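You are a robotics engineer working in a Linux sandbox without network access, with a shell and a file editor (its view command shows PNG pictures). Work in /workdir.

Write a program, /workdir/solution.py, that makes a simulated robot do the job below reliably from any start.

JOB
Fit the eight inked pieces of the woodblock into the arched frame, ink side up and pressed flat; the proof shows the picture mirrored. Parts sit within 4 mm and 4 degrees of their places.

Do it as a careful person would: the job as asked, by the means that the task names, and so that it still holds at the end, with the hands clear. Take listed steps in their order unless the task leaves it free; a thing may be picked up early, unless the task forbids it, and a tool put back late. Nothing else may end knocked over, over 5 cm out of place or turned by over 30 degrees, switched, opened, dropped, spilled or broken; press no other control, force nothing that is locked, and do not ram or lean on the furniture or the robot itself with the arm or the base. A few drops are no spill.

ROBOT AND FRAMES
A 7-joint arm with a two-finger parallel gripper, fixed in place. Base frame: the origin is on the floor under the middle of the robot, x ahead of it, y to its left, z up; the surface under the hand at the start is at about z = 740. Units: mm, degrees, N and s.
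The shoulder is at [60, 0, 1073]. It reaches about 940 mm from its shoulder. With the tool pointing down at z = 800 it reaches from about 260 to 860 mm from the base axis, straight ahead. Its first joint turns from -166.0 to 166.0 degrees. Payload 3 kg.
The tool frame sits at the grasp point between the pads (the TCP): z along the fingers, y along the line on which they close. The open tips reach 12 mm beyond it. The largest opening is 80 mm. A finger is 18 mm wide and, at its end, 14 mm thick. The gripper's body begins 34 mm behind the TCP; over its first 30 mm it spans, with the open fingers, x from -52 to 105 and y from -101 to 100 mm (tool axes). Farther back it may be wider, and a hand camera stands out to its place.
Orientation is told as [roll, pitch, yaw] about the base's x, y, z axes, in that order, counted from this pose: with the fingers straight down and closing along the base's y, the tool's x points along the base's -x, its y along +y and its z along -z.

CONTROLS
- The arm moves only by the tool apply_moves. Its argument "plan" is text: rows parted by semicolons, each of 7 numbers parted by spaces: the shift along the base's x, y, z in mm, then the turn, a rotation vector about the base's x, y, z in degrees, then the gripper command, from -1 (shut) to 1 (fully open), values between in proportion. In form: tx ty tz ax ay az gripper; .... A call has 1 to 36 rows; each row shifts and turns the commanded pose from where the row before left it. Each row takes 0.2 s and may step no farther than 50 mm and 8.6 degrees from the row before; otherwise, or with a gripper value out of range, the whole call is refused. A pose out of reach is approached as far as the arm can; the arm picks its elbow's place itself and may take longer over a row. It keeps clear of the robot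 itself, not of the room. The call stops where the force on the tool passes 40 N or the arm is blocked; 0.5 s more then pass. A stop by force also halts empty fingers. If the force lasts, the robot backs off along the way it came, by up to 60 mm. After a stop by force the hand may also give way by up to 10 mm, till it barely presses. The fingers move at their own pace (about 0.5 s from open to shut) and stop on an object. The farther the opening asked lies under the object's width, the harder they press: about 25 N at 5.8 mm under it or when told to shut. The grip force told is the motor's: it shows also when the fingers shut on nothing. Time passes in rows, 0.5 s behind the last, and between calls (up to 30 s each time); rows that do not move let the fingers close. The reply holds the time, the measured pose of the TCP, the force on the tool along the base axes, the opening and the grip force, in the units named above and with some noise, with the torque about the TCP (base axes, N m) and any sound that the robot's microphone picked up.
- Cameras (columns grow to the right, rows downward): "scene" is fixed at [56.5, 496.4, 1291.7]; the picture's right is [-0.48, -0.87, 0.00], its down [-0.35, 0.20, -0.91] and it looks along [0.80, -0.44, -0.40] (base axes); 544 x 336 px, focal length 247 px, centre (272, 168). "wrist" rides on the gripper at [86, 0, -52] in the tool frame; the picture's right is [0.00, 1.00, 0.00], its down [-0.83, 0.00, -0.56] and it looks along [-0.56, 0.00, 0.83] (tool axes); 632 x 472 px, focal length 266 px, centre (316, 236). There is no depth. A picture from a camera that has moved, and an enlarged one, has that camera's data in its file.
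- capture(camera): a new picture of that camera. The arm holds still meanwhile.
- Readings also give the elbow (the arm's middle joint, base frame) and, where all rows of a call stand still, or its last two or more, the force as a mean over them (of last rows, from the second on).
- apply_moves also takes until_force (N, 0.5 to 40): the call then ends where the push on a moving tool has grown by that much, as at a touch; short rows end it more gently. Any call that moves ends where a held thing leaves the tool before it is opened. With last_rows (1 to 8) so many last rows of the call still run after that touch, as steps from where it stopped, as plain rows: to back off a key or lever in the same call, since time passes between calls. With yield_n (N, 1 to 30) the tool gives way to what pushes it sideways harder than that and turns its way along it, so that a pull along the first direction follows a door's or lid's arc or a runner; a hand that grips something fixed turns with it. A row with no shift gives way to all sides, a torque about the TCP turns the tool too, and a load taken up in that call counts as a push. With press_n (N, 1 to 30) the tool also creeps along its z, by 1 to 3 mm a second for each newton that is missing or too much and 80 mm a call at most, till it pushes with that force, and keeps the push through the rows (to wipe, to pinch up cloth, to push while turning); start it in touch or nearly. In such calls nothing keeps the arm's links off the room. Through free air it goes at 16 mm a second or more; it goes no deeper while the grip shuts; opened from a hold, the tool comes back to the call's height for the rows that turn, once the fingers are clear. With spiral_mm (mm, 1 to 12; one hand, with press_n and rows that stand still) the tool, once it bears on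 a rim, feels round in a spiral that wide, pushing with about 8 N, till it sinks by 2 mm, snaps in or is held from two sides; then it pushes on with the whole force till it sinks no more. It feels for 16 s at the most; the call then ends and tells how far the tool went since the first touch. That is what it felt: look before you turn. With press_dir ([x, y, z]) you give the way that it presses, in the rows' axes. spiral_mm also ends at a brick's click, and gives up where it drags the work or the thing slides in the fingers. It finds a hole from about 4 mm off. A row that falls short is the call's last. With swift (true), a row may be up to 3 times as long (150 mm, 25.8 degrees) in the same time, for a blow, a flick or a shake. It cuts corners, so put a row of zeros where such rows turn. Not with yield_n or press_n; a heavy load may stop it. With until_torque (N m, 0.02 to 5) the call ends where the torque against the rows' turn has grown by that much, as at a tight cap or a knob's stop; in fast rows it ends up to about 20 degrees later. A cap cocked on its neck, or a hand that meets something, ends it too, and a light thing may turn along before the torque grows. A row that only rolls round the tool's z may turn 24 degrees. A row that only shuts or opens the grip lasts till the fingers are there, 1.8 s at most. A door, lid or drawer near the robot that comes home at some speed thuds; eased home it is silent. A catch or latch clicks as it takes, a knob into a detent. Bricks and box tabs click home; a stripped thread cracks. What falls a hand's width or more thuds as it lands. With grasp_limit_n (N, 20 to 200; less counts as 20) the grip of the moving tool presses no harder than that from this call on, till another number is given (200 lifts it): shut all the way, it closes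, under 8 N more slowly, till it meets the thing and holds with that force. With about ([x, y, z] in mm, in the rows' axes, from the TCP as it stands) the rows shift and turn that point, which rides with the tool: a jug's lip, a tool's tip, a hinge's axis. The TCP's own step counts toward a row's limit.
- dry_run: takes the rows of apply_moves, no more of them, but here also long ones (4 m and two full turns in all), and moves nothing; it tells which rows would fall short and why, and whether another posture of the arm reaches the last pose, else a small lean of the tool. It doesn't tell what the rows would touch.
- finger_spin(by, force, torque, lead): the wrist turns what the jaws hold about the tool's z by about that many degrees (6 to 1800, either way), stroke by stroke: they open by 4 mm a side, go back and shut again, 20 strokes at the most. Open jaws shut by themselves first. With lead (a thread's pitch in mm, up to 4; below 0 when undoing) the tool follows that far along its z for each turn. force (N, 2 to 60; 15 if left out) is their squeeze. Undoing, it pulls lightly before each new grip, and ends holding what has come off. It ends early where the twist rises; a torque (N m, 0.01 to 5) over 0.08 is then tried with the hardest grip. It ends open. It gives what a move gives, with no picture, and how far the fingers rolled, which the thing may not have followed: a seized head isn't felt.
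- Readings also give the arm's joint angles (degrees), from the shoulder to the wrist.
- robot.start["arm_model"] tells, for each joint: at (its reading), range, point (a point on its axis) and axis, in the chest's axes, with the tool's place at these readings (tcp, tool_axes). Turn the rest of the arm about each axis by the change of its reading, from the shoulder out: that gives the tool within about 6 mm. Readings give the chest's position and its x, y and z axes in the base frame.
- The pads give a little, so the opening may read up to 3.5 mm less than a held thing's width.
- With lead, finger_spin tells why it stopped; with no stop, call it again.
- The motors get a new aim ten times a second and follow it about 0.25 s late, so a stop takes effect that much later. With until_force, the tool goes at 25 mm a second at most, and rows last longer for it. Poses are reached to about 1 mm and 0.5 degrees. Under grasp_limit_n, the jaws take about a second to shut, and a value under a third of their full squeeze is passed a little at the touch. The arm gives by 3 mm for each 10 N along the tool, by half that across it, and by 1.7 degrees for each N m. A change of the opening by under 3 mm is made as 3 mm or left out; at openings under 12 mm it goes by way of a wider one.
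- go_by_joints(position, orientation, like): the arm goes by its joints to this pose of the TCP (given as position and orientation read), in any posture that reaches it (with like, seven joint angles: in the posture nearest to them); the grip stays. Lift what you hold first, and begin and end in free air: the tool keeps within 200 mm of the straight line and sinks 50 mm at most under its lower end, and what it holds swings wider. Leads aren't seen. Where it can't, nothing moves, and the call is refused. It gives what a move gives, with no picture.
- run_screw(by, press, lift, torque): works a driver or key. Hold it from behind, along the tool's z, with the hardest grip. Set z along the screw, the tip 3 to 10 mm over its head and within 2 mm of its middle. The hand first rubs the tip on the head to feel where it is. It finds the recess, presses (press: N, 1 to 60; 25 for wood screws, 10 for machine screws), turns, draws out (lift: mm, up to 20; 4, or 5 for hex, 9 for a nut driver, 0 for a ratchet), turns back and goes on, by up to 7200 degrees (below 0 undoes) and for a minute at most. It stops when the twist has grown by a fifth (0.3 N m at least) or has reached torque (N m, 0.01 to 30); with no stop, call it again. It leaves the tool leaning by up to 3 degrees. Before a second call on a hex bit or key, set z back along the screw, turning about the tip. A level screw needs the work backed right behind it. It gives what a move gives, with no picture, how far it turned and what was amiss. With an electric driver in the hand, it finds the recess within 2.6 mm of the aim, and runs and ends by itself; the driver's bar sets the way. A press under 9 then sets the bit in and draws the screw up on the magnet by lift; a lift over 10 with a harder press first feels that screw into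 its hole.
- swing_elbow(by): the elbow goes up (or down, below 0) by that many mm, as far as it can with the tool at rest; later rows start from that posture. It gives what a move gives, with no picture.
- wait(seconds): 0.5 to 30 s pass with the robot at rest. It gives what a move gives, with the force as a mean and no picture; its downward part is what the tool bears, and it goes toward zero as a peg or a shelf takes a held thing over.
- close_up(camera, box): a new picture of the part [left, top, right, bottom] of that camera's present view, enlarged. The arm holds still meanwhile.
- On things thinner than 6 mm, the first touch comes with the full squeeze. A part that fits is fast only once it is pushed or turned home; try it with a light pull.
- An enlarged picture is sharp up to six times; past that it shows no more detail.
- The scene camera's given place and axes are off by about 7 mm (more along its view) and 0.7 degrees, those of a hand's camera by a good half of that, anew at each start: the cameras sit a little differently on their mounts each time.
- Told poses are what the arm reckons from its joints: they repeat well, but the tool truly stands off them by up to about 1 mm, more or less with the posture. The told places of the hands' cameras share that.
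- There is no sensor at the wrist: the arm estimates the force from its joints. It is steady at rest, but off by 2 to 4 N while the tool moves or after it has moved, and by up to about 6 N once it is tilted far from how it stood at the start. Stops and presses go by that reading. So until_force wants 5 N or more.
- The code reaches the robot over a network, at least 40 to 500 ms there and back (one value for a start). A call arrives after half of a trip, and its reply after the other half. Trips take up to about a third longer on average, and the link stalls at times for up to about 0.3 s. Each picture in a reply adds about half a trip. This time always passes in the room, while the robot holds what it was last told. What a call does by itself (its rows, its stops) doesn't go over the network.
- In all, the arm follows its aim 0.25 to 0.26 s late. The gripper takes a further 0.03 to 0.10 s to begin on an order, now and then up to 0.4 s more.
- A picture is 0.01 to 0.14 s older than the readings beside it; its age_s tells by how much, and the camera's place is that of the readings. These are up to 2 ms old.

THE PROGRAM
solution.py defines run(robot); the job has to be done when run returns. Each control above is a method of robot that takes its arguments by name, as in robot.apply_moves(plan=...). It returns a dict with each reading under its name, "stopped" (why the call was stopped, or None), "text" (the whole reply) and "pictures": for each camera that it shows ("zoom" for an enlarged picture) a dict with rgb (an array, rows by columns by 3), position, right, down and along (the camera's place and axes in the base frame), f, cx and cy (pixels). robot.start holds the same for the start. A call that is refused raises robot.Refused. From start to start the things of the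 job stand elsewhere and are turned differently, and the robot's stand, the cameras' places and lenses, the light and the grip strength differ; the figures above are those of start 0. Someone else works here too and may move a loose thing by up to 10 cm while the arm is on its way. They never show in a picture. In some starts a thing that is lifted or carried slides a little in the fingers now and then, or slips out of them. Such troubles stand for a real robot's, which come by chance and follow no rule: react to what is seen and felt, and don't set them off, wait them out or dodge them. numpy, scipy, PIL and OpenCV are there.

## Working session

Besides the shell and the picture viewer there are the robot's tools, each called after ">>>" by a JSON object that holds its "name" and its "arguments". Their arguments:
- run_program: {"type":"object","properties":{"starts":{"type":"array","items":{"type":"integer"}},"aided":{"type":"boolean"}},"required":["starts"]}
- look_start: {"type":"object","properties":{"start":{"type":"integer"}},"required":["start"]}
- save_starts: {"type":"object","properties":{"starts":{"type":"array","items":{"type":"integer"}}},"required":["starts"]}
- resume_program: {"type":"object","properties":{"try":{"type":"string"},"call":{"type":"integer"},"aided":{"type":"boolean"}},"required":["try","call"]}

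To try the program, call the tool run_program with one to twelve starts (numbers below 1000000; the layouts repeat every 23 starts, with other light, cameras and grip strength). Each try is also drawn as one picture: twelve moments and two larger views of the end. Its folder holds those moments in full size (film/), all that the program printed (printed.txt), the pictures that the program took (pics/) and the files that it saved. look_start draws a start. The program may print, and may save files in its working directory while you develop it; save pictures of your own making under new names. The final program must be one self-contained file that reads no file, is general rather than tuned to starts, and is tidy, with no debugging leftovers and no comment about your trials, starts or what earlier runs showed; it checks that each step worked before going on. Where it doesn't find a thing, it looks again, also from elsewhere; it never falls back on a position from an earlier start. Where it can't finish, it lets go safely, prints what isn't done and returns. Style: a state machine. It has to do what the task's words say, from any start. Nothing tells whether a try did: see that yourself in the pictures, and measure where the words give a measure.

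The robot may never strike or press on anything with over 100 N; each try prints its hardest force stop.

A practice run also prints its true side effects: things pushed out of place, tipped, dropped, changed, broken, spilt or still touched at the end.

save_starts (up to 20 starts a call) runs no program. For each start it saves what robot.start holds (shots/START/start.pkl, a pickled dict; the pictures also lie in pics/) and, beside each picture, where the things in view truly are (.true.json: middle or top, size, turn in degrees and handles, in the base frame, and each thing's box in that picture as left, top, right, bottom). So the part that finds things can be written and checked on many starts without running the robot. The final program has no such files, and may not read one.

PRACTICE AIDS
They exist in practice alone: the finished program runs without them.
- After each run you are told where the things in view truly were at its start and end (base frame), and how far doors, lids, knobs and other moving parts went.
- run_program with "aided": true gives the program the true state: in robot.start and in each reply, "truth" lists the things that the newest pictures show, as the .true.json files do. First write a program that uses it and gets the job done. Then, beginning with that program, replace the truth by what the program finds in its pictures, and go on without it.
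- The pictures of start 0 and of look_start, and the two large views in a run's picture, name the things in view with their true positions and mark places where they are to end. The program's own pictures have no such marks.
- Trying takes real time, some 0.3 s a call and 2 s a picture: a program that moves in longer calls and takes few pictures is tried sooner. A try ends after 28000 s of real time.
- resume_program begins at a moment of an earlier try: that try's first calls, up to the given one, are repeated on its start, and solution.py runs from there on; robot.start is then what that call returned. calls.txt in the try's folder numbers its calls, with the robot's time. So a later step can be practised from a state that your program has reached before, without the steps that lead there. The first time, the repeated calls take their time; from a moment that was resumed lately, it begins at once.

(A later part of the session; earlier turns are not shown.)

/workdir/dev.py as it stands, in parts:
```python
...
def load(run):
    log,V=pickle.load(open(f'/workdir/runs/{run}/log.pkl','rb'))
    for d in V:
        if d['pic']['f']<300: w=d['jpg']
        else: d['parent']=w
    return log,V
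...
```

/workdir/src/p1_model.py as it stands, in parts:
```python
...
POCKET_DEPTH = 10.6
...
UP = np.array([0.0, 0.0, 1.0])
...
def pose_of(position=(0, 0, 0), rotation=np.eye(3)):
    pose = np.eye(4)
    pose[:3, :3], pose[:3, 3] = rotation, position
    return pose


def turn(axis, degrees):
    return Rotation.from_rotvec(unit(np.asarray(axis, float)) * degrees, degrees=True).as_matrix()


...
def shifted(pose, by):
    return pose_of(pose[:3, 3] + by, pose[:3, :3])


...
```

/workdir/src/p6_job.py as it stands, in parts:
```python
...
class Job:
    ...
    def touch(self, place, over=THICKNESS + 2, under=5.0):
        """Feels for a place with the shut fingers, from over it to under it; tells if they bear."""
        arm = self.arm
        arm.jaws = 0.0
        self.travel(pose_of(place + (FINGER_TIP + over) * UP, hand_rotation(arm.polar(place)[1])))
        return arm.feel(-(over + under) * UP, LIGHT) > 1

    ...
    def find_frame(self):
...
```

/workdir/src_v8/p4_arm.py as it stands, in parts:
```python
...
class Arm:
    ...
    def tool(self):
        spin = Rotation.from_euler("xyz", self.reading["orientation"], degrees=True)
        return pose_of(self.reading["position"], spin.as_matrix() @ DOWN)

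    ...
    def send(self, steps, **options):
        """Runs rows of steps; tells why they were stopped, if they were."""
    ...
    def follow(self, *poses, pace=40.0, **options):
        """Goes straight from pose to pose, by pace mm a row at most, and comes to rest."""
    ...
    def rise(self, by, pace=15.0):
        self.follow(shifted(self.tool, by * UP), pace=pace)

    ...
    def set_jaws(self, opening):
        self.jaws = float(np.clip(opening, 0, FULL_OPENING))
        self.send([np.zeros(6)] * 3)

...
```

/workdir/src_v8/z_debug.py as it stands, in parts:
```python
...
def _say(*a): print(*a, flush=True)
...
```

```bash
cd /workdir && sed -n 310,460p src/p6_job.py
```

```text
        frame = self.scene.frame
        touched = self.touch(frame[:3, 3] - POCKET_DEPTH * UP, over=30, under=30)
        floor = self.arm.tool[2, 3] - FINGER_TIP
        self.arm.rise(40)
        self.arm.jaws = FULL_OPENING
        if not touched:
            return self.find_frame
        self.scene.frame = levelled(frame, floor + POCKET_DEPTH)
        return self.calibrate

    def calibrate(self):
        """Learns how the camera sits on the hand, from views all round the frame."""
        frame, mount, error, views = self.scene.frame, self.arm.mount, np.inf, []
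        for twist, pitch in ((0, 34), (-75, 0), (90, 0), (170, 0)):
            self.travel(self.arm.viewpoint(frame[:3, 3], 230, twist, pitch))
            views.append(self.arm.look())
        poses = [recognise("frame", view, frame[:3, 3], 40) for view in views]
        for slack in (5, 2, 2):
            fits = [fit(alone(FRAME), frame if pose is None else pose, view, FREE, slack)
                    for view, pose in zip(views, poses)]
            sightings = [(view, found.pose) for view, found in zip(views, fits) if found.good()]
            if len(sightings) >= 3:
                mount, frame, error = hand_eye(sightings, frame)
                for view in views:
                    view.mount = mount
                poses = [frame] * len(views)
        if error > 0.6:
            return self.find_frame
        self.scene.frame, self.arm.mount, self.calibrated = frame, mount, True
        return self.find_pieces

    def find_pieces(self):
        """Looks for the missing pieces by their ink, and after a while by their bare wood too."""
        scene, hint, self.hint = self.scene, self.hint, None
        self.arm.jaws = FULL_OPENING
        lookouts = self.lookouts(scene.frame[:3, 3] if hint is None else hint)
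        glimpsed, visits = set(), 0
        given_up = set(self.unfound) - {self.name}
        while lookouts and set(scene.missing()) - given_up:
            chart, visits = self.chart_from(lookouts.pop(0)), visits + 1
            searches = [(name, name) for name in scene.missing()]
            searches += [(name, WOOD) for name in scene.missing()
                         if visits > 3 or name == self.name or name in glimpsed]
            for name, colour in searches:
                pose = self.spot(name, chart, colour) if name in scene.missing() else None
                if pose is not None and abs(chart.view.facing(pose)) > EDGE_ON:
                    scene.note(name, pose)
                elif pose is not None and name not in glimpsed:
                    glimpsed.add(name)
                    lookouts[:0] = self.side_lookouts(pose)
        self.unfound = scene.missing()
        return self.check

    def spot(self, name, chart, colour):
        """Looks closer at a chart's patches of a colour; gives the piece's pose if one is it."""
        shape, known = PIECES[name], self.scene.solids()
        places = [place for place in chart.patches(colour, shape, known)
                  if 230 < self.arm.polar(place)[0] < 940 and self.scene.from_frame(place) < 650]
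        for place in places[:3]:
            view = self.arm.look_closer(chart.view, place, shape.radius + 35)
            pose = recognise(name, view, place, 25, known)
            if pose is not None:
                return pose
        return None

    def lose_sight(self, place):
        """Goes on to look for all loose pieces anew, first at a place."""
        self.scene.loose.clear()
        self.hint = place
        return self.find_pieces

    def choose(self):
        """Picks the next step: first to finish what lies in the frame, then to fetch more."""
        scene = self.scene
        undone = {name: scene.urgency(name) for name in PIECES
                  if not scene.seated(name) and self.tries[name] < TRIES}
        if not undone:
            return None if self.checked else self.check
        self.name = min(undone, key=lambda name: (name in self.unfound, not undone[name],
                                                  self.tries[name] // 8, -undone[name]))
        self.tries[self.name] += 6 if self.name in self.unfound else 1
        self.grasp, self.looks, self.jams, self.checked = None, 0, 0, False
        if self.arm.wound_up:
            self.travel(self.arm.viewpoint(*self.lookouts(scene.frame[:3, 3])[0]))
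            self.arm.unwind()
        if self.name in scene.placed:
            return self.nudge if self.name in scene.pressed else self.press
        return self.approach if self.name in scene.loose else self.find_pieces

    # ---- choosing a grasp

    def drop_of(self, tool, opening):
        """How far over this pose the tool must stay for the fingers to clear the block."""
        points, drop = apply(tool, finger_points(opening)), 0.0
        for solid, pose in self.scene.solids(but=[self.name, *self.scene.loose]):
            local = apply(inverse(pose), points)
            over = solid.plan_distance(local[:, :2]) < 1.5
            drop = max(drop, (0.8 - local[over, 2]).max(initial=0))
        return drop

    def placing_cost(self, hold, width):
        """What speaks against putting the piece in with this hold; infinite if it can't be."""
        tool = self.home @ hold
        headroom = apply(tool, PALM_POINTS)[:, 2].min() - self.home[2, 3]
        if not self.arm.reaches(shifted(tool, HOVER * UP)) or headroom < HEADROOM:
            return np.inf
        return 0.1 * max(0, 25 - headroom) + 0.15 * self.drop_of(tool, width + 8)

    def taking_cost(self, grasp, piece):
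        """What speaks against taking the piece like this; infinite if it can't be."""
        tool = piece @ grasp.hold
        if not (self.arm.reaches(tool) and self.arm.reaches(backed_off(tool, APPROACH))):
            return np.inf
        fingers, palm = apply(tool, finger_points(grasp.opening)), apply(tool, PALM_POINTS)
        ground = min(self.scene.board, heights_of(self.shape, piece).min())
        headroom = palm[:, 2].min() - self.scene.board
        if fingers[:, 2].min() < ground + 2 or headroom < HEADROOM:
            return np.inf
        solids = [*self.scene.solids(but=[self.name]), (self.shape, piece)]
        room = min(room_for(fingers, solids), room_for(palm, solids) - 4)
        if room < 1.5:
            return np.inf
        return 0.7 * max(0, 5 - room) + 0.1 * max(0, 25 - headroom)

    def plan_grasp(self, piece, keep=None):
        """The best grasp for the piece in a pose, or None; one may be kept if it will do."""
        grasps, upright = self.grasps[self.name], tilt_of(piece) < FALLEN
        if on_side(piece):
            grasps = face_grasps_of(self.shape, piece)
        elif not upright:
            grasps = self.back_grasps[self.name]

        def cost_of(grasp):
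            cost = grasp.cost + self.taking_cost(grasp, piece)
            if upright and cost < np.inf:
                cost += self.placing_cost(grasp.hold, grasp.width)
            return cost

        best, least = None, np.inf
        if keep is not None and cost_of(keep) < np.inf:
            best, least = keep, cost_of(keep) - 2
        for grasp in sorted(grasps, key=lambda grasp: grasp.cost):
            if grasp.cost >= least:
                break
            cost = cost_of(grasp)
            if cost < least:
                best, least = grasp, cost
        return best

    # ---- states: picking up
```

```bash
cd /workdir && cat src/p5_grasp.py; cat src/z_debug.py; cat t71.py; cat build.py; cat test_drop.py
```

```text
# ---------------------------------------------------------------------- grasps

JAW_ROOM = 6.0          # between each open finger and the piece
HEADROOM = 8.0          # between the palm and the board
PRE_TIP = 22.0          # a piece is tipped this far in the jaws before a finger pushes it over
LAST_RESORT = 40.0      # the cost of a grasp that only serves to move a piece aside
PALM_POINTS = np.array([(x, y, z) for x in np.linspace(-52, 105, 8) for z in (PALM, PALM - 30)
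                        for y in np.linspace(-101, 101, 11) if x < 45 or abs(y) < 45])


@dataclass
class Grasp:
    hold: np.ndarray        # the tool's pose in the piece's axes
    width: float
    cost: float
    roll: float = 0.0       # the pads may meet the piece a little askew
    tip: float = 0.0        # a fallen piece is set down tipped by this angle,
    way: tuple = (0, 0, 0)  # along this one of its own directions

    def __post_init__(self):
        self.hold = self.hold @ pose_of(rotation=turn((1, 0, 0), self.roll))
        self.opening = min(self.width + 2 * JAW_ROOM + 0.3 * abs(self.roll), FULL_OPENING)


def pinches_of(shape):
    """Where parallel pads hold an outline so that it neither turns nor squeezes out.

    Gives (cost, middle, heading, width) rows; the jaws close across the heading.
    """
    points, _ = along_outline(shape.outline, 0.25)
    headings, offsets = np.arange(-2, 182, 2), np.arange(-26, 27, 2)
    low, high = np.zeros((2, len(headings), len(offsets)))
    for i, heading in enumerate(headings):
        along, across = (points @ turn(UP, heading)[:2, :2]).T
        under = abs(along - offsets[:, None]) < FINGER_WIDTH / 2
        low[i], high[i] = np.where(under, across, 99).min(1), np.where(under, across, -99).max(1)
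    width = high - low
    pinches = []
    for i, j in np.argwhere((width[1:-1, 1:-1] > 15) & (width[1:-1, 1:-1] < FULL_OPENING - 8)) + 1:
        slips = (width[i, j] - width[i, [j - 1, j + 1]].min()) / 2
        turns = (width[i, j] - width[[i - 1, i + 1], j].min()) / np.radians(2)
        steps = max(abs(np.diff(side[i, j - 1:j + 2])).max() for side in (low, high)) / 2
        if slips < 0.25 and turns < 3 and steps < 0.5:
            middle = turn(UP, headings[i])[:2, :2] @ (offsets[j], (low[i, j] + high[i, j]) / 2)
            cost = 0.15 * abs(offsets[j]) + 0.2 * turns + 8 * slips + 4 * steps + 0.02 * width[i, j]
            pinches.append((cost, middle, headings[i], width[i, j]))
    chosen = []
    for pinch in sorted(pinches, key=lambda p: p[0]):
        if all(abs(wrapped(2 * (pinch[2] - other[2]))) > 20
               or np.linalg.norm(pinch[1] - other[1]) > 5 for other in chosen):
            chosen.append(pinch)
    return chosen


def hold_of(middle, heading, pitch, depth):
    """The tool's pose for a pinch that reaches so deep down the walls."""
    rotation = hand_rotation(heading, pitch)
    tips = np.r_[middle, 4 * abs(np.sin(np.radians(pitch))) - depth]
    return pose_of(tips - FINGER_TIP * rotation[:, 2], rotation)


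def grasps_of(pinches):
    """The ways to take a piece by its walls from the ink side."""
    grasps = []
    for (cost, middle, heading, width), flip, pitch, roll, depth in itertools.product(
            pinches, (0, 180), range(-32, 33, 8), (0, -1, 1, -2, 2), (9, 6)):
        roll *= np.degrees(np.arctan(3 / width))
        cost += 0.15 * abs(pitch) + 0.02 * abs(roll) * width + (9 - depth)
        grasps.append(Grasp(hold_of(middle, heading + flip, pitch, depth), width, cost, roll))
    return grasps


def face_grasps_of(shape, pose):
    """The ways to take a piece that stands on its side: from above, by its two faces."""
    up = unit(pose[2, :3] * (1, 1, 0))
    along = np.cross(up, UP)
    points = at_height(along_outline(shape.outline, 1)[0], 0)
    grasps = []
    for offset, side, pitch in itertools.product((0, -12, 12), (1, -1), (0, -20, 20)):
        top = (points @ up)[abs(points @ along - offset) < 5].max()
        tips = offset * along + (top - 9) * up - THICKNESS / 2 * UP
        rotation = np.column_stack([side * along, side * UP, -up]) @ turn((0, 1, 0), pitch)
        hold = pose_of(tips - FINGER_TIP * rotation[:, 2], rotation)
        roll = side * np.clip(90 - tilt_of(pose), -15, 15)
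        grasps.append(Grasp(hold, THICKNESS, 0.1 * (abs(offset) + abs(pitch)), roll, PRE_TIP, -UP))
    return grasps


def back_grasps_of(shape, pinches):
    """The ways to take a piece that lies on its ink, and to stand it on a side.

    A narrow one is tipped along the jaws' line. A wide one is taken near one end, with
    the hand leaning, and stood on the other end.
    """
    feet = np.array([-stance[2, :3] for stance in side_stances_of(shape)])
    grasps = []
    for (cost, middle, heading, width), flip in itertools.product(pinches, (0, 180)):
        holds = {pitch: UPSIDE_DOWN @ hold_of(middle * (-1, 1), flip - heading, pitch, 9)
                 for pitch in (0, -26, -20, 36, 46)}
        grasps.append(Grasp(holds[0], width, cost + LAST_RESORT))
        across = holds[0][:3, 1]
        if np.ptp(shape.corners @ across) < 35:
            grasps += [Grasp(holds[0], width, cost + (shape.corners @ way).max(), 0, PRE_TIP, way)
                       for way in (across, -across)]
            continue
        for pitch, tip in ((-26, 86), (-20, 80), (36, 80), (46, 80), (46, 92)):
            way = unit(holds[pitch][:3, 2] * (1, 1, 0))
            grasp = Grasp(holds[pitch], width, 0.3 * cost + 0.2 * (92 - tip), 0, tip, way)
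            fall = heights_of(shape, landing_of(shape, UPSIDE_DOWN, grasp)).min()
            grasp.cost += 0.5 * fall + 50 * (1 - (feet @ way).max())
            if grasp.cost < 15:
                grasps.append(grasp)
    return grasps


def resting(shape, pose):
    """The pose, turned by the least angle to one in which the piece rests on level ground."""
    ups = [UP, -UP, *(stance[2, :3] for stance in side_stances_of(shape))]
    up = pose[:3, :3] @ max(ups, key=pose[2, :3].dot)
    angle = np.degrees(np.arccos(min(up[2], 1)))
    return stepped(pose, np.r_[0, 0, 0, angle * unit(np.cross(up, UP))])


def tipped(shape, pose, way, angle):
    """The pose after the piece has tipped along a way over its lowest edge."""
    corners = apply(pose, shape.corners)
    edge = corners[(corners @ (way - 30 * UP)).argmax()]
    return pose_of(edge, turn(np.cross(UP, way), angle)) @ shifted(pose, -edge)


def landing_of(shape, pose, grasp):
    """The pose, over the ground at z = 0, in which a fallen piece is let go of."""
    pose = resting(shape, pose)
    pose = tipped(shape, pose, pose[:3, :3] @ grasp.way, grasp.tip)
    palm = apply(pose @ grasp.hold, PALM_POINTS)[:, 2].min() - HEADROOM - 1
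    return shifted(pose, -min(heights_of(shape, pose).min(), palm) * UP)


def finger_points(opening):
    """Points on the surface of both fingers, in the tool's axes."""
    section = [(0, 12), (7, 12), (14, 12), (0, 4), (15, 4), (17, -6), (27, -17), (37, -28)]
    return np.array([(x, side * (opening / 2 + y), z) for y, z in section for side in (-1, 1)
                     for x in np.linspace(-0.5, 0.5, 3) * FINGER_WIDTH])


def room_for(points, solids):
    """The least distance between the points and the solids."""
    return min([solid.clearance(apply(inverse(pose), points)).min() for solid, pose in solids
                if np.linalg.norm(points - pose[:3, 3], axis=1).min() < solid.radius + 40],
               default=20.0)




# ---- practice only
import pickle as _pk, time as _time
_LOG=[]; _VIEWS=[]; _TRUTH={}; _EV=[]
def _say(*a): print(*a, flush=True)
def _f(v): return np.array2string(np.asarray(v,float),precision=2,suppress_small=True,separator=',',max_line_width=200).replace(' ','')
class _Spy:
    def __init__(s,r): s._r=r; s.start=r.start; s.Refused=r.Refused
    def __getattr__(s,k):
        fn=getattr(s._r,k)
        def call(**kw):
            rep=fn(**kw)
            for t in rep.get('truth',None) or []: _TRUTH[t['name']]=t
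            if k=='go_by_joints': _say('     UNWIND',kw['like'],'->',rep['joint angles'],rep['stopped']); _EV.append('unwind')
            if k=='apply_moves':
                rows=np.array([[float(v) for v in r.split()] for r in kw['plan'].split(';')])
                _LOG.append(('move',rows,{a:b for a,b in kw.items() if a!='plan'},{a:b for a,b in rep.items() if a not in('pictures','truth')},len(_VIEWS)))
                snd=[l for l in rep['text'].split('\n') if 'sound' in l or 'heard' in l]
                if rep['stopped'] or len(kw)>1 or snd:
                    _say('     mv',len(rows),_f(rows[:,:3].sum(0)),{a:b for a,b in kw.items() if a!='plan'},'->',rep['position'],'F',rep['contact_force'],'w',rep['gripper_width'],(rep['stopped'] or '')[:70],snd or '')
            return rep
        return call
_View=View
class View(_View):
    def __init__(s,picture,tool,mount,opening):
        super().__init__(picture,tool,mount,opening); s.n=len(_VIEWS)
        _VIEWS.append(dict(jpg=cv2.imencode('.png',np.asarray(picture['rgb']))[1],pic={k:v for k,v in picture.items() if k!='rgb'},tool=tool,mount=mount,opening=opening,truth=dict(_TRUTH),fits=[],state=None,recs=[],ink={}))
_fit=fit
def _name(sh): return [n for n,s in SHAPES.items() if s is sh][0]
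def fit(parts,pose,view,give,slack,solids=(),**prior):
    r=_fit(parts,pose,view,give,slack,solids,**prior)
    _VIEWS[view.n]['fits'].append(dict(parts=[(_name(s),p) for s,p in parts],init=pose,pose=r.pose,match=r.match,seen=r.seen,give=give,slack=slack,solids=[(_name(s),p) for s,p in solids],mount=view.mount,prior=prior))
    return r
_rec=recognise
def recognise(name,view,near,spread,solids=()):
    r=_rec(name,view,near,spread,solids)
    _VIEWS[view.n]['recs'].append(dict(name=name,near=near,spread=spread,solids=[(_name(s),p) for s,p in solids],pose=r))
    return r
_ink=Chart.face
def _ink2(self,name,pose):
    r=_ink(self,name,pose); _VIEWS[self.view.n]['ink'][name]=r[0]; return r
Chart.face=_ink2
_NORMAL={'find_frame':'feel_floor','feel_floor':'calibrate','calibrate':'find_pieces','approach':'close_in approach','close_in':'take','take':'carry','carry':'align','align':'align lower','lower':'let_go','let_go':'check','check':'choose','press':'choose','find_pieces':'choose check','choose':'approach press check None'}
def _wrap(name):
    fn=getattr(Job,name)
    def state(self,*a,**k):
        n=len(_VIEWS); sc=self.scene
        try: nxt=fn(self,*a,**k)
        except Interrupted as e:
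            _say(name,self.name,'INTERRUPTED',e); _EV.append('%s:%s!%s'%(name,(self.name or '')[:4],'slip' if 'left the tool' in str(e) else 'stop')); raise
        info=''; nn=getattr(nxt,'__name__','None')
        if nn not in _NORMAL.get(name,'').split(): _EV.append('%s:%s>%s'%(name,(self.name or '')[:4],nn))
        for i in range(n,len(_VIEWS)):
            best={}; _VIEWS[i]['state']=(name,self.name)
            for f in _VIEWS[i]['fits']:
                if f['match']>=best.get(f['parts'][0][0],{'match':-1})['match']: best[f['parts'][0][0]]=f
            info+=' #%d'%i+''.join('(%s %.2f/%.2f%s)'%(k[:4],f['match'],f['seen'],' i%.2f'%_VIEWS[i]['ink'][k] if k in _VIEWS[i]['ink'] else '') for k,f in best.items())
        if name=='align' and self.held is not None: info+=' err '+_f(step_between(_VIEWS[-1]['tool']@self.held,shifted(self.home,HOVER*UP)))+' entry '+_f(sc.entry(self.name)[:2])+' fr '+_f([*sc.frame[:2,3],heading_of(sc.frame)])
        if name=='carry' and self.held is not None: info+=' inhand '+_f(step_between(inverse(self.grasp.hold),self.held))+' w %.1f'%self.arm.opening
        if name in('approach','inspect') and self.name in sc.loose:
            g=self.grasp; P=sc.loose[self.name]
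            info+=' piece %s tilt %.0f r %.0f'%(_f(P[:3,3]),tilt_of(P),self.arm.polar(P[:3,3])[0])
            if g is not None: info+=' grasp %s hd %.0f lean %.0f roll %.0f w %.0f c %.1f'%(_f(g.hold[:3,3]),heading_of(g.hold[:3,:3]@DOWN),tilt_of(g.hold[:3,:3]@DOWN),np.degrees(g.hold[2,1]),g.width,g.cost+self.taking_cost(g,P))+(' tip %d'%g.tip if g.tip else '')
        if name=='check': info+=' fr '+_f([*sc.frame[:2,3],heading_of(sc.frame)])+' off '+' '.join('%s%s'%(k[:2],_f(np.round(step_between(PIECES[k].home,p),1)[[0,1,5] if tilt_of(p)<.1 else slice(6)])) for k,p in sc.placed.items())
        if name in('calibrate','feel_floor','find_frame'): info+=' frame '+_f(sc.frame[:3,3])+' mount '+_f(self.arm.mount[:3,3])
        if name!='choose' or nn not in('approach','press'): _say('[%.0f] %s %s -> %s%s'%(self.arm.reading['time_s'],name,self.name,nn,info))
        return nxt
    state.__name__=name
    setattr(Job,name,state)
for _n in [n for n,f in list(vars(Job).items()) if callable(f) and n in STATES_DEBUG]: _wrap(_n)
def _main(job): job.run()
def run(robot):
    import sys, io
    out=sys.stdout; sys.stdout=open('trace.txt','w'); t=_time.time()
    try:
        job=Job(_Spy(robot)); _main(job)
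    except Exception:
        import traceback; traceback.print_exc(file=sys.stdout); traceback.print_exc(file=out)
    finally:
        _say('EVENTS',' '.join(_EV))
        sys.stdout.close(); sys.stdout=out
        _pk.dump((_LOG,_VIEWS),open('log.pkl','wb'))
    print('seated',sum(map(job.scene.seated,PIECES)),'pics',len(_VIEWS),'real %.0f'%(_time.time()-t),' '.join(_EV[:14]))
from dev import *
for run,idx in (('028_start324',None),('028_start323',None)):
    log,V=load(run)
    for i,l in enumerate(log):
        if l[3]['stopped'] and 'limit' in l[3]['stopped']:
            for k in (i-1,i):
                m=log[k]; print(run,k,len(m[1]),m[1][-1],m[2],m[3]['time_s'],m[3]['position'],m[3]['contact_force'],m[3]['gripper_width'],m[3]['grasp_force'])
            print(l[3]['text'][:900])
import glob,sys
src=''.join(open(f).read().rstrip('\n')+'\n\n\n' for f in sorted(glob.glob('/workdir/src/p[1-9]_*.py'))).rstrip('\n')+'\n'
if 'final' not in sys.argv:
    src+="STATES_DEBUG='find_frame feel_floor calibrate find_pieces choose approach close_in take carry align lower let_go check press recover nudge drag put_back set_aside push_over inspect'.split()\n"+open('/workdir/src/z_debug.py').read()
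    for a in sys.argv[1:]: src+='\n'+open(a).read()
open('/workdir/solution.py','w').write(src); compile(src,'s','exec'); print(len(src.splitlines()),'lines')
# practice only: let some pieces fall on purpose, to exercise the recovery
def _main(job):
    rng=np.random.default_rng(int(abs(job.arm.mount[:3,3]).sum()*1000+job.arm.tool[0,3]*7+np.asarray(job.arm.robot.start['pictures']['wrist']['rgb']).sum())%2**31)
    todo=set(rng.choice(list(PIECES),3,replace=False)); carry=job.carry
    def dropper():
        if job.name not in todo: return carry()
        todo.discard(job.name); arm=job.arm
        goal=job.tool_for((HOVER+10)*UP); goal[:2,3]+=rng.normal(0,25,2)
        a=rng.uniform(.55,1); goal[:2,3]=a*goal[:2,3]+(1-a)*arm.tool[:2,3]; goal[2,3]+=rng.uniform(0,25)
        lean=rng.choice([0,25,45]); d=turn(UP,rng.uniform(0,360))[:,0]
        job.travel(goal); 
        g2=shifted(stepped(goal,np.r_[0,0,0,d*lean]),UP*lean*1.2)
        if arm.reaches(g2): arm.follow(g2)
        _say('DROP',job.name,_f(arm.tool[:3,3]),lean); _EV.append('DROP:'+job.name[:4])
        arm.set_jaws(80); job.held=None; arm.follow(shifted(arm.tool,30*UP))
        return job.recover
    dropper.__name__='carry'
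    job.carry=dropper
    job.run()
```

```bash
cd /workdir && python t71.py | cut -c1-700; cat dev.py | head -40; ls runs | tail -15
```

```text
028_start324 1 10 [ 0.  0.  0.  0.  0.  0. -1.] {} 9.6 [566.2, 52.5, 806.7] [-0.9, 0.0, 0.9] 0.0 24.8
028_start324 2 36 [-0. -0. -1.  0.  0.  0. -1.] {'until_force': 7.0} 17.4 [566.2, 51.9, 773.4] [-0.2, -1.2, 2.9] 0.3 0.5
time_s: 17.4
position: [566.2, 51.9, 773.4]
orientation: [0.0, -0.1, 5.7]
contact_force: [-0.2, -1.2, 2.9]
ft_torque: [0.07, 0.09, -0.06]
gripper_width: 0.3
grasp_force: 0.5
joint angles: [10.6, 27.3, -4.0, 133.8, 5.6, 19.0, -3.9]
elbow: [275.1, 35.2, 1316.1]
joints allow a turn about the tool's z of: [160.0, -250.0]
chest position: [-0.1, 0.2, 1073.0]
chest axes: [[1.0, 0.0, 0.0001], [0.0, 1.0, 0.0], [-0.0001, 0.0, 1.0]]
stops so far: 1, the hardest at 73 N
stopped in row 36: the force on the tool passed its limit at 73 N (the readings are from after the stop); the commanded pose is now the measured one
028_start323 1 11 [ 0.  0.  0.  0.  0.  0. -1.] {} 11.7 [622.8, -104.0, 796.2] [-2.8, 1.4, 1.1] 0.0 25.1
028_start323 2 36 [-0. -0. -1.  0.  0.  0. -1.] {'until_force': 7.0} 17.2 [622.9, -103.5, 773.5] [-2.4, 0.4, 1.4] 0.0 0.1
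time_s: 17.2
position: [622.9, -103.5, 773.5]
orientation: [0.1, -0.1, -10.4]
contact_force: [-2.4, 0.4, 1.4]
ft_torque: [-0.06, -0.17, 0.1]
gripper_width: 0.0
grasp_force: 0.1
joint angles: [-25.7, 34.7, 14.0, 120.3, -17.5, 26.9, 12.0]
elbow: [289.9, -87.9, 1287.0]
joints allow a turn about the tool's z of: [160.0, -250.0]
chest position: [0.0, -0.0, 1073.2]
chest axes: [[1.0, 0.0, 0.0], [0.0, 1.0, 0.0], [0.0, 0.0, 1.0]]
stops so far: 1, the hardest at 40 N
stopped in row 25: the force on the tool passed its limit at 40 N (the readings are from after the stop); the commanded pose is now the measured one
import sys,pickle,glob,time
for f in sorted(glob.glob('/workdir/src/p[1-9]_*.py')): exec(compile(open(f).read(),f,'exec'))
np.set_printoptions(precision=2,suppress=True,linewidth=200)
R0=np.diag([-1.,1.,-1.])
MOUNT0=pose_of([86,0,-52],np.array([[0,1,0],[-.827,0,-.5622],[-.5622,0,.827]]).T)
def mkview(pose,pic,mount=MOUNT0):
    Rc=Rotation.from_matrix(np.c_[pic['right'],pic['down'],pic['along']]).as_matrix()
    return View(pic,pose_of(pose['position'],Rc@MOUNT0[:3,:3].T),mount,pose['gripper_width'])
def truth_pose(t):
    n=t['name']; sh=FRAME if 'frame' in n else PIECES[n[:-6]]
    c=(sh.outline.min(0)+sh.outline.max(0))/2
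    return pose_of(t['centre'],turn(UP,t['yaw']))@pose_of([-c[0],-c[1],sh.height/2])
def draw(view,items,scale=1,gain=1.2,solids=()):
    im=cv2.resize(np.clip(view.rgb[:,:,::-1]*gain,0,255).astype('u1'),None,fx=scale,fy=scale,interpolation=cv2.INTER_CUBIC)
    for sh,pose in items:
        pr=EdgeProbe(view,sh,pose,solids)
        if not len(pr.points): continue
        off,found=pr.by_gradient(2.5)
        for p,o,f,mm in zip(pr.pixels,off,found,view.mm_per_px(pr.points)):
            cv2.circle(im,tuple(np.round((p+.5)*scale-.5).astype(int)),max(1,int(scale*.6)),(0,255,0) if f and abs(o)<max(.8,.25/mm) else (255,0,255),-1)
    return im
def sheet(l,n,name,size=None):
    l=[cv2.resize(i,size,interpolation=cv2.INTER_AREA) if size else i for i in l]
    while len(l)%n: l.append(np.zeros_like(l[0]))
    cv2.imwrite('/workdir/v/'+name,np.vstack([np.hstack(l[i:i+n]) for i in range(0,len(l),n)]))
def scatter(sets,xr,yr,size=600):
    im=np.full((size,size,3),255,'u1')
    f=lambda x,y:(int((x-xr[0])/(xr[1]-xr[0])*size),int(size-(y-yr[0])/(yr[1]-yr[0])*size))
    for t in np.arange(-3,6,.5):
        cv2.line(im,f(t,yr[0]),f(t,yr[1]),(200,200,200) if t else (0,0,0)); cv2.line(im,f(xr[0],t),f(xr[1],t),(200,200,200) if t else (0,0,0))
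    for pts,c in sets:
        for x,y in pts: cv2.circle(im,f(x,y),2,c,-1)
    return im
BGR={'street':(0,0,0),'gabled house':(0,0,255),'tree':(0,160,0),'stepped house':(0,210,210),'low house':(160,0,120),'day sky':(255,80,0),'evening sky':(200,120,255),'sun':(0,140,255),'side':(20,60,110),'wood':(200,200,0)}
def load(run):
    log,V=pickle.load(open(f'/workdir/runs/{run}/log.pkl','rb'))
    for d in V:
        if d['pic']['f']<300: w=d['jpg']
        else: d['parent']=w
    return log,V
027_start319
027_start320
027_start321
028_start322
028_start323
028_start324
028_start325
028_start326
028_start327
028_start328
028_start329
028_start330
028_start331
028_start332
028_start333
```

```bash
cd /workdir && cat > t73.py <<'E'
import pickle,glob,re,numpy as np,collections,os
rows=[]
for d in sorted(glob.glob('runs/0[12]*_start*')):
    if not os.path.exists(d+'/trace.txt'): continue
    L=open(d+'/trace.txt').read().split('\n')
    for i,l in enumerate(L):
        if 'limit' in l and l.startswith('     mv'):
            nxt=[m for m in L[i:] if not m.startswith('     mv')][0]
            print(d[5:],l[5:190],'|',nxt[:40])
E
python t73.py | cut -c1-260; grep -h "stopped in row" -r runs/028_start32[2-5]/trace.txt | head -0; grep "^     mv" runs/028_start325/trace.txt | head -20 | cut -c1-220
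```

```text
011_start16 mv 20 [0.,0.,-60.] {'until_force': 7} -> [508.8, 436.0, 773.2] F [0.0, -0.9, 0.5] w 0.0 stopped in row 11: the force on the tool passed its limit at 40 N (the  | [23] feel_floor None -> calibrate frame 
011_start21 mv 20 [0.,0.,-60.] {'until_force': 7} -> [500.1, 449.9, 774.0] F [-2.0, 0.8, 0.5] w 0.0 stopped in row 13: the force on the tool passed its limit at 40 N (the  | [27] feel_floor None -> calibrate frame 
011_start21 mv 21 [0.,0.,-21.4] {'until_force': 15} -> [440.2, 492.3, 795.5] F [-0.2, -0.6, 1.1] w 0.0 stopped in row 11: the force on the tool passed its limit at 40 N (the  | [172] press gabled house -> choose
012_start20 mv 36 [0.,0.,-36.] {'until_force': 7.0} -> [560.2, 201.5, 773.7] F [0.4, -0.1, -0.2] w 0.0 stopped in row 32: the force on the tool passed its limit at 40 N (the  | [17] feel_floor None -> calibrate frame 
012_start3 mv 4 [0.,0.,0.] {'press_n': 18.0} -> [664.7, -8.0, 794.9] F [-0.6, -0.1, -2.1] w 0.0 stopped in row 3: the force on the tool passed its limit at 40 N (the   | [474] press evening sky -> choose
013_start25 mv 2 [0.,0.,-2.] {} -> [606.6, -25.6, 816.9] F [-2.6, -0.9, 3.7] w 55.6 stopped in row 2: the force on the tool passed its limit at 41 N (the   | align evening sky INTERRUPTED stopped in
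013_start25 mv 2 [0.,-1.,-1.] {} -> [606.6, -25.0, 816.2] F [-3.3, 0.0, 6.4] w 55.4 stopped in row 2: the force on the tool passed its limit at 46 N (the   | align evening sky INTERRUPTED stopped in
013_start29 mv 3 [0.,0.,0.] {} -> [454.3, -98.5, 785.4] F [1.4, -1.7, 5.1] w 0.0 stopped in row 1: the force on the tool passed its limit at 63 N (the   | [2463] take gabled house -> find_pieces
013_start29 mv 3 [4.33,1.02,0.] {'press_n': 7.0} -> [557.3, 136.8, 795.8] F [0.6, -1.4, 0.0] w 0.0 stopped in row 3: the force on the tool passed its limit at 40 N (the   | nudge stepped house INTERRUPTED stopped 
013_start29 mv 3 [5.46,1.07,0.] {'press_n': 7.0} -> [554.8, 88.1, 795.8] F [1.3, -2.8, -0.1] w 0.0 stopped in row 3: the force on the tool passed its limit at 40 N (the   | nudge low house INTERRUPTED stopped in r
016_start38 mv 2 [-1.,-1.,-3.] {} -> [658.1, -58.9, 817.7] F [0.5, 0.0, 3.6] w 52.5 stopped in row 2: the force on the tool passed its limit at 40 N (the   | align evening sky INTERRUPTED stopped in
016_start38 mv 2 [-2.,-1.,-5.] {} -> [647.7, -61.1, 819.3] F [1.6, -0.1, 2.9] w 52.5 stopped in row 2: the force on the tool passed its limit at 42 N (the   | align evening sky INTERRUPTED stopped in
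016_start38 mv 3 [-0.55,-1.39,-16.66] {} -> [641.0, -59.6, 827.2] F [-0.3, -0.2, 4.3] w 51.8 stopped in row 3: the force on the tool passed its limit at 43 N (the   | align evening sky INTERRUPTED stopped in
017_start47 mv 5 [-10.,0.06,0.] {'press_n': 7.0} -> [564.3, -32.1, 794.9] F [-1.7, 2.3, -1.0] w 0.0 stopped in row 4: the force on the tool passed its limit at 40 N (the   | nudge street INTERRUPTED stopped in row 
026_start303 mv 29 [0.,0.,-29.] {'until_force': 7.0} -> [562.9, -27.9, 795.3] F [0.8, 0.0, 1.9] w 0.0 stopped in row 27: the force on the tool passed its limit at 40 N (the  | [894] press evening sky -> choose
026_start308 mv 29 [0.,0.,-29.] {'until_force': 7.0} -> [615.9, -21.8, 795.4] F [-0.3, 1.0, -2.5] w 0.0 stopped in row 28: the force on the tool passed its limit at 40 N (the  | [548] press day sky -> choose
027_start312 mv 36 [0.,0.,-36.] {'until_force': 7.0} -> [564.5, -101.0, 773.4] F [0.7, 0.7, -0.5] w 0.0 stopped in row 35: the force on the tool passed its limit at 40 N (the  | [20] feel_floor None -> calibrate frame 
027_start319 mv 29 [0.,0.,-29.] {'until_force': 7.0} -> [557.4, 127.6, 795.5] F [-0.4, 0.0, -0.3] w 0.0 stopped in row 27: the force on the tool passed its limit at 40 N (the  | [418] press tree -> choose
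027_start320 mv 18 [0.,0.,-35.75] {'until_force': 6} -> [360.8, 310.1, 822.9] F [0.4, 0.0, 0.3] w 21.0 stopped in row 15: the force on the tool passed its limit at 40 N (the  | [696] set_aside stepped house -> push_ov
028_start323 mv 36 [0.,0.,-36.] {'until_force': 7.0} -> [622.9, -103.5, 773.5] F [-2.4, 0.4, 1.4] w 0.0 stopped in row 25: the force on the tool passed its limit at 40 N (the  | [19] feel_floor None -> calibrate frame 
028_start324 mv 36 [0.,0.,-36.] {'until_force': 7.0} -> [566.2, 51.9, 773.4] F [-0.2, -1.2, 2.9] w 0.3 stopped in row 36: the force on the tool passed its limit at 73 N (the  | [19] feel_floor None -> calibrate frame 
028_start328 mv 36 [0.,0.,-36.] {'until_force': 7.0} -> [554.5, 108.2, 773.2] F [0.4, 0.5, 0.5] w 0.0 stopped in row 33: the force on the tool passed its limit at 40 N (the  | [19] feel_floor None -> calibrate frame 
     mv 36 [0.,0.,-36.] {'until_force': 7.0} -> [614.9, 52.9, 773.3] F [-0.5, 0.0, 2.4] w 0.0 stopped in row 33: the force on the tool changed by as much as was ask 
     mv 9 [2.15,-0.06,-17.87] {'until_force': 8} -> [485.1, 332.0, 772.4] F [0.8, 1.6, 1.3] w 32.2  
     mv 11 [0.,0.,-11.] {'until_force': 7.0} -> [560.1, 74.0, 802.7] F [-0.2, -1.7, 0.6] w 19.6  
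     mv 17 [0.1,-1.04,-16.83] {'until_force': 7.0} -> [560.4, 72.5, 786.0] F [0.2, 1.8, 0.9] w 19.6  
     mv 29 [0.,0.,-29.] {'until_force': 7.0} -> [562.1, 49.3, 795.2] F [-0.5, 0.5, 1.7] w 0.0 stopped in row 27: the force on the tool changed by as much as was ask 
     mv 4 [0.,0.,0.] {'press_n': 18.0} -> [562.5, 49.3, 795.1] F [-6.5, -0.3, 18.8] w 0.0  
     mv 29 [0.,0.,-29.] {'until_force': 7.0} -> [564.2, -20.6, 795.3] F [0.9, -0.1, 1.8] w 0.0 stopped in row 29: the force on the tool changed by as much as was ask 
     mv 4 [0.,0.,0.] {'press_n': 18.0} -> [564.3, -20.5, 795.2] F [-3.7, -1.0, 20.0] w 0.0  
     mv 29 [0.,0.,-29.] {'until_force': 7.0} -> [560.4, 120.0, 795.3] F [-1.5, 0.3, 0.5] w 0.0 stopped in row 27: the force on the tool changed by as much as was ask 
     mv 4 [0.,0.,0.] {'press_n': 18.0} -> [560.7, 120.0, 795.1] F [-5.0, 0.0, 18.5] w 0.0  
     mv 9 [0.01,0.16,-18.] {'until_force': 8} -> [644.1, 394.9, 776.9] F [0.8, -1.9, 0.3] w 58.9  
     mv 9 [0.05,-0.1,-18.] {'until_force': 8} -> [632.1, 231.3, 776.0] F [0.9, -1.2, -0.9] w 58.9  
     mv 11 [0.,0.,-11.] {'until_force': 7.0} -> [605.8, 131.0, 805.5] F [0.7, 0.2, -0.6] w 46.4  
     mv 16 [-0.8,0.24,-16.26] {'until_force': 7.0} -> [604.5, 131.5, 789.5] F [0.9, 1.4, 0.0] w 46.4  
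     mv 29 [0.,0.,-29.] {'until_force': 7.0} -> [605.4, 131.7, 795.3] F [-0.3, -0.7, 2.6] w 0.0 stopped in row 26: the force on the tool changed by as much as was ask 
     mv 4 [0.,0.,0.] {'press_n': 18.0} -> [605.7, 131.8, 795.2] F [-3.2, -3.0, 17.9] w 0.0  
     mv 9 [3.65,1.08,-17.59] {'until_force': 8} -> [485.0, -187.5, 770.2] F [0.9, 0.7, 0.8] w 65.8  
     mv 11 [0.,0.,-11.] {'until_force': 7.0} -> [608.7, -17.9, 805.8] F [0.1, -0.7, -1.8] w 52.5  
     mv 17 [-0.43,0.17,-16.71] {'until_force': 7.0} -> [608.8, -17.7, 788.6] F [0.1, 0.1, -0.3] w 52.5 stopped in row 17: the force on the tool changed by as much as was ask 
     mv 29 [0.,0.,-29.] {'until_force': 7.0} -> [610.0, -17.7, 795.2] F [0.5, 0.0, 0.5] w 0.0 stopped in row 28: the force on the tool changed by as much as was ask 
```

```bash
cd /workdir && cat > t74.py <<'E'
from dev import *
log,V=load('028_start325')
for l in log[:8]:
    print(len(l[1]),l[1][:,:3].sum(0),l[2],l[3]['time_s'],l[3]['position'],l[3]['stopped'])
print(log[2][3]['text'])
E
python t74.py | cut -c1-400; cat runs/028_start325/printed.txt | tail -5 | cut -c1-300; ls test_*.py
```

```text
10 [  78.87 -200.67   61.52] {} 4.9 [585.4, 0.6, 1077.1] None
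10 [  29.41   52.25 -273.67] {} 9.5 [614.8, 53.2, 803.4] None
36 [  0.   0. -36.] {'until_force': 7.0} 16.9 [614.9, 52.9, 773.3] stopped in row 33: the force on the tool changed by as much as was asked; the commanded pose now lies on the row's line, as far along as the tool got
4 [ 0.  0. 40.] {} 18.3 [614.6, 52.8, 813.2] None
8 [42.37  4.72 98.91] {} 20.5 [657.2, 57.8, 912.2] None
14 [-56.87  35.79  -0.34] {} 24.2 [600.6, 93.3, 911.7] None
24 [ 17.65 -83.56   0.15] {} 29.9 [618.2, 10.4, 911.9] None
14 [39.66 38.35 -0.04] {} 33.5 [658.5, 48.1, 911.7] None
time_s: 16.9
position: [614.9, 52.9, 773.3]
orientation: [-0.1, 0.0, 5.3]
contact_force: [-0.5, 0.0, 2.4]
ft_torque: [0.05, 0.01, -0.01]
gripper_width: 0.0
grasp_force: 26.0
joint angles: [11.4, 32.2, -5.3, 123.9, 6.7, 24.2, -4.4]
elbow: [295.1, 40.0, 1297.0]
joints allow a turn about the tool's z of: [160.0, -250.0]
chest position: [0.1, 0.1, 1073.0]
chest axes: [[1.0, 0.0, 0.0], [0.0, 1.0, 0.0], [0.0, 0.0, 1.0]]
stopped in row 33: the force on the tool changed by as much as was asked; the commanded pose now lies on the row's line, as far along as the tool got
seated 8 pics 139 real 1063 DROP:gabl recover:gabl>find_pieces DROP:even recover:even>find_pieces take:even!slip recover:even>find_pieces take:even>set_aside set_aside:even>find_pieces take:even>set_aside set_aside:even>push_over push_over:even>find_pieces take:even!slip recover:even>find_pieces DRO
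test_drop.py
```

```bash
cd /workdir && cat > test_touch.py <<'E'
# practice only: how gentle is a touch at several paces
def _main(job):
    arm=job.arm; job.find_frame(); fr=job.scene.frame
    job.touch(fr[:3,3]-POCKET_DEPTH*UP,over=30,under=30); z0=arm.tool[2,3]; at=arm.tool
    import re
    for pace in (1,.5,.25):
        res=[]
        for i in range(30):
            arm.follow(shifted(at,np.array([i%5*3,i//5*3,3+i%3])),pace=10)
            z=arm.tool[2,3]; t=arm.reading['time_s']
            n=int(9/pace) if pace<1 else 12
            st=arm.send([np.r_[0,0,-pace,0,0,0]]*n,until_force=7)
            m=re.search(r'row (\d+)',st or '')
            res.append('%.1f%s'%((int(m.group(1))*pace-(z-arm.tool[2,3])) if m else -9,'L'+re.search(r'at (\d+) N',st).group(1) if st and 'limit' in st else ''))
        _say('PACE',pace,' '.join(res),'dt %.1f'%(arm.reading['time_s']-t),arm.reading['contact_force'])
    arm.rise(50)
E
python build.py test_touch.py
```

```text
1981 lines
```

>>> {"name": "run_program", "arguments": {"starts": [324,323]}}

```text
start 324: the program ran to its end; ended at 476 s after 185 calls; force stops 7, the hardest at 40 N; side effects: none; picture: runs/029_start324/film.png
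truly, at the start (base frame, mm): arched block frame middle [568.0, 50.0, 762.0], turned -90.0 degrees; street piece middle [452.0, 305.0, 761.0], turned 126.0 degrees; gabled house piece middle [553.0, 458.0, 757.0], turned -66.0 degrees; stepped house piece middle [726.0, -255.0, 763.0], turned -141.0 degrees; low house piece middle [730.0, 18.0, 763.0], turned -135.0 degrees; tree piece middle [425.0, 15.0, 751.0], turned -18.0 degrees; sun piece middle [459.0, -291.0, 760.0], turned -173.0 degrees; day sky piece middle [657.0, 276.0, 763.0], turned -53.0 degrees; evening sky piece middle [699.0, -75.0, 763.0], turned -91.0 degrees
truly, at the end (base frame, mm): arched block frame middle [568.0, 50.0, 762.0], turned -90.0 degrees; street piece middle [452.0, 305.0, 760.0], turned 125.0 degrees; gabled house piece middle [553.0, 459.0, 757.0], turned -66.0 degrees; low house piece middle [730.0, 18.0, 763.0], turned -135.0 degrees; tree piece middle [425.0, 15.0, 751.0], turned -18.0 degrees; day sky piece middle [657.0, 276.0, 763.0], turned -53.0 degrees; evening sky piece middle [699.0, -75.0, 763.0], turned -91.0 degrees; inking board middle [625.0, 50.0, 746.0], turned -90.0 degrees; yellow t-shirt middle [948.0, -80.0, 762.0], its own corners (two of the hem, then the upper outer ends) [[999.0, -57.0, 743.0], [944.0, -86.0, 742.0], [916.0, -18.0, 741.0], [992.0, -195.0, 741.0]], the middle of its top edge [903.0, -115.0, 742.0], 22% lying open; woodcut proof middle [959.0, 250.0, 860.0], turned -93.0 degrees
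seated 0 pics 1 real 304

start 323: the program ran to its end; ended at 463 s after 185 calls; force stops 9, the hardest at 40 N; side effects: none; picture: runs/029_start323/film.png
truly, at the start (base frame, mm): arched block frame middle [618.0, -100.0, 762.0], turned -90.0 degrees; street piece middle [503.0, 149.0, 761.0], turned 39.0 degrees; gabled house piece middle [634.0, 291.0, 760.0], turned -53.0 degrees; stepped house piece middle [498.0, -416.0, 759.0], turned 68.0 degrees; low house piece middle [644.0, 76.0, 763.0], turned -40.0 degrees; tree piece middle [480.0, -294.0, 751.0], turned 172.0 degrees; sun piece middle [552.0, -500.0, 758.0], turned -5.0 degrees; day sky piece middle [788.0, 133.0, 763.0], turned 44.0 degrees; evening sky piece middle [686.0, -301.0, 763.0], turned 16.0 degrees
truly, at the end (base frame, mm): arched block frame middle [618.0, -100.0, 762.0], turned -90.0 degrees; street piece middle [502.0, 149.0, 761.0], turned 39.0 degrees; gabled house piece middle [634.0, 293.0, 759.0], turned -54.0 degrees; stepped house piece middle [497.0, -416.0, 759.0], turned 68.0 degrees; low house piece middle [644.0, 76.0, 763.0], turned -40.0 degrees; tree piece middle [480.0, -294.0, 751.0], turned 172.0 degrees; day sky piece middle [788.0, 133.0, 763.0], turned 43.0 degrees; evening sky piece middle [686.0, -301.0, 763.0], turned 16.0 degrees; inking board middle [675.0, -100.0, 746.0], turned -90.0 degrees; yellow t-shirt middle [998.0, -230.0, 762.0], its own corners (two of the hem, then the upper outer ends) [[1049.0, -207.0, 743.0], [994.0, -236.0, 742.0], [966.0, -168.0, 741.0], [1042.0, -345.0, 741.0]], the middle of its top edge [953.0, -265.0, 742.0], 22% lying open; woodcut proof middle [982.0, 152.0, 860.0], turned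 -92.0 degrees
seated 0 pics 1 real 317
```

```bash
cd /workdir && grep -h PACE runs/029_start32*/trace.txt | cut -c1-400
```

```text
PACE 1 3.2 2.4L40 4.1 4.3 3.9 4.0 4.4 4.3 4.7 4.3 3.5 5.0 4.5 2.1L40 4.4 4.1 3.7 4.8 4.7 3.9 3.0 4.7 4.3 4.1 4.3 2.8L40 3.4 4.4 4.2 4.2 dt 2.5 [-2.7, 0.6, 0.8]
PACE 0.5 3.4 4.0 3.0 0.7L40 2.5 3.6 0.9L40 2.7 3.6 2.4 1.9 3.2 3.4 0.9L40 3.1 2.9 3.6 2.2 3.9 3.5 0.6L40 3.3 3.6 3.2 3.6 3.5 2.9 3.2 2.9 3.8 dt 3.8 [0.5, -0.9, 4.7]
PACE 0.25 3.8 4.4 -9.0 4.2 4.8 -9.0 4.2 4.6 -9.0 3.9 4.8 3.5 3.3 3.7 -9.0 4.0 5.1 1.9L40 4.8 4.5 -9.0 0.1L40 4.3 3.9 4.0 4.5 -9.0 3.8 4.6 -9.0 dt 7.8 [-3.0, 1.8, 4.3]
PACE 1 4.4 5.2 2.3L40 1.4L40 3.5 2.4 4.2 4.0 3.8 1.1L40 3.2 3.6 5.2 3.3 2.4 4.0 4.4 3.2 4.0 3.8 3.1 4.0 3.4 4.1 1.9 3.9 4.0 4.4 4.4 4.0 dt 2.3 [-0.3, 0.9, 0.4]
PACE 0.5 2.4 2.1 3.2 3.0 2.5 3.2 4.0 2.6 2.5 3.4 1.6L40 1.0L40 2.8 3.4 3.7 2.9 3.9 3.9 2.7 3.0 2.7 2.7 2.6 3.7 0.9L40 3.3 3.7 2.5 2.1 3.1 dt 4.1 [0.0, -1.0, -1.0]
PACE 0.25 2.8 3.3 3.9 4.7 3.2 3.4 4.6 3.8 -9.0 3.9 1.2L40 -9.0 4.5 4.6 3.5 3.2 3.9 3.6 4.2 4.8 3.6 2.8 3.7 -9.0 4.2 4.0 3.3 4.5 3.6 3.5 dt 7.6 [0.0, -0.2, 1.0]
```

```bash
cd /workdir && cat > test_touch.py <<'E'
# practice only: how gentle is a touch with several postures of the hand
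def _main(job):
    arm=job.arm; job.find_frame(); fr=job.scene.frame
    job.touch(fr[:3,3]-POCKET_DEPTH*UP,over=30,under=30); z0=arm.tool[2,3]; at=arm.tool
    import re
    for jaws,pitch,roll in ((0,20,0),(16,0,0),(0,0,15)):
        res=[]; zs=[]
        arm.rise(20); arm.set_jaws(jaws)
        base=at@pose_of(rotation=turn((0,1,0),pitch)@turn((1,0,0),roll))
        for i in range(30):
            arm.follow(shifted(base,np.array([i%5*2,i//5*2,7+i%3])),pace=10)
            z=arm.tool[2,3]
            st=arm.send([np.r_[0,0,-1,0,0,0]]*18,until_force=7)
            m=re.search(r'row (\d+)',st or '')
            res.append('%.1f%s'%((int(m.group(1))-(z-arm.tool[2,3])) if m else -9,'L'+re.search(r'at (\d+) N',st).group(1) if st and 'limit' in st else ''))
            zs.append(arm.tool[2,3]-z0)
        _say('PACE',jaws,pitch,roll,' '.join(res),'z %.2f +- %.2f'%(np.mean(zs),np.std(zs)))
    arm.rise(50)
E
python build.py test_touch.py
```

```text
1983 lines
```

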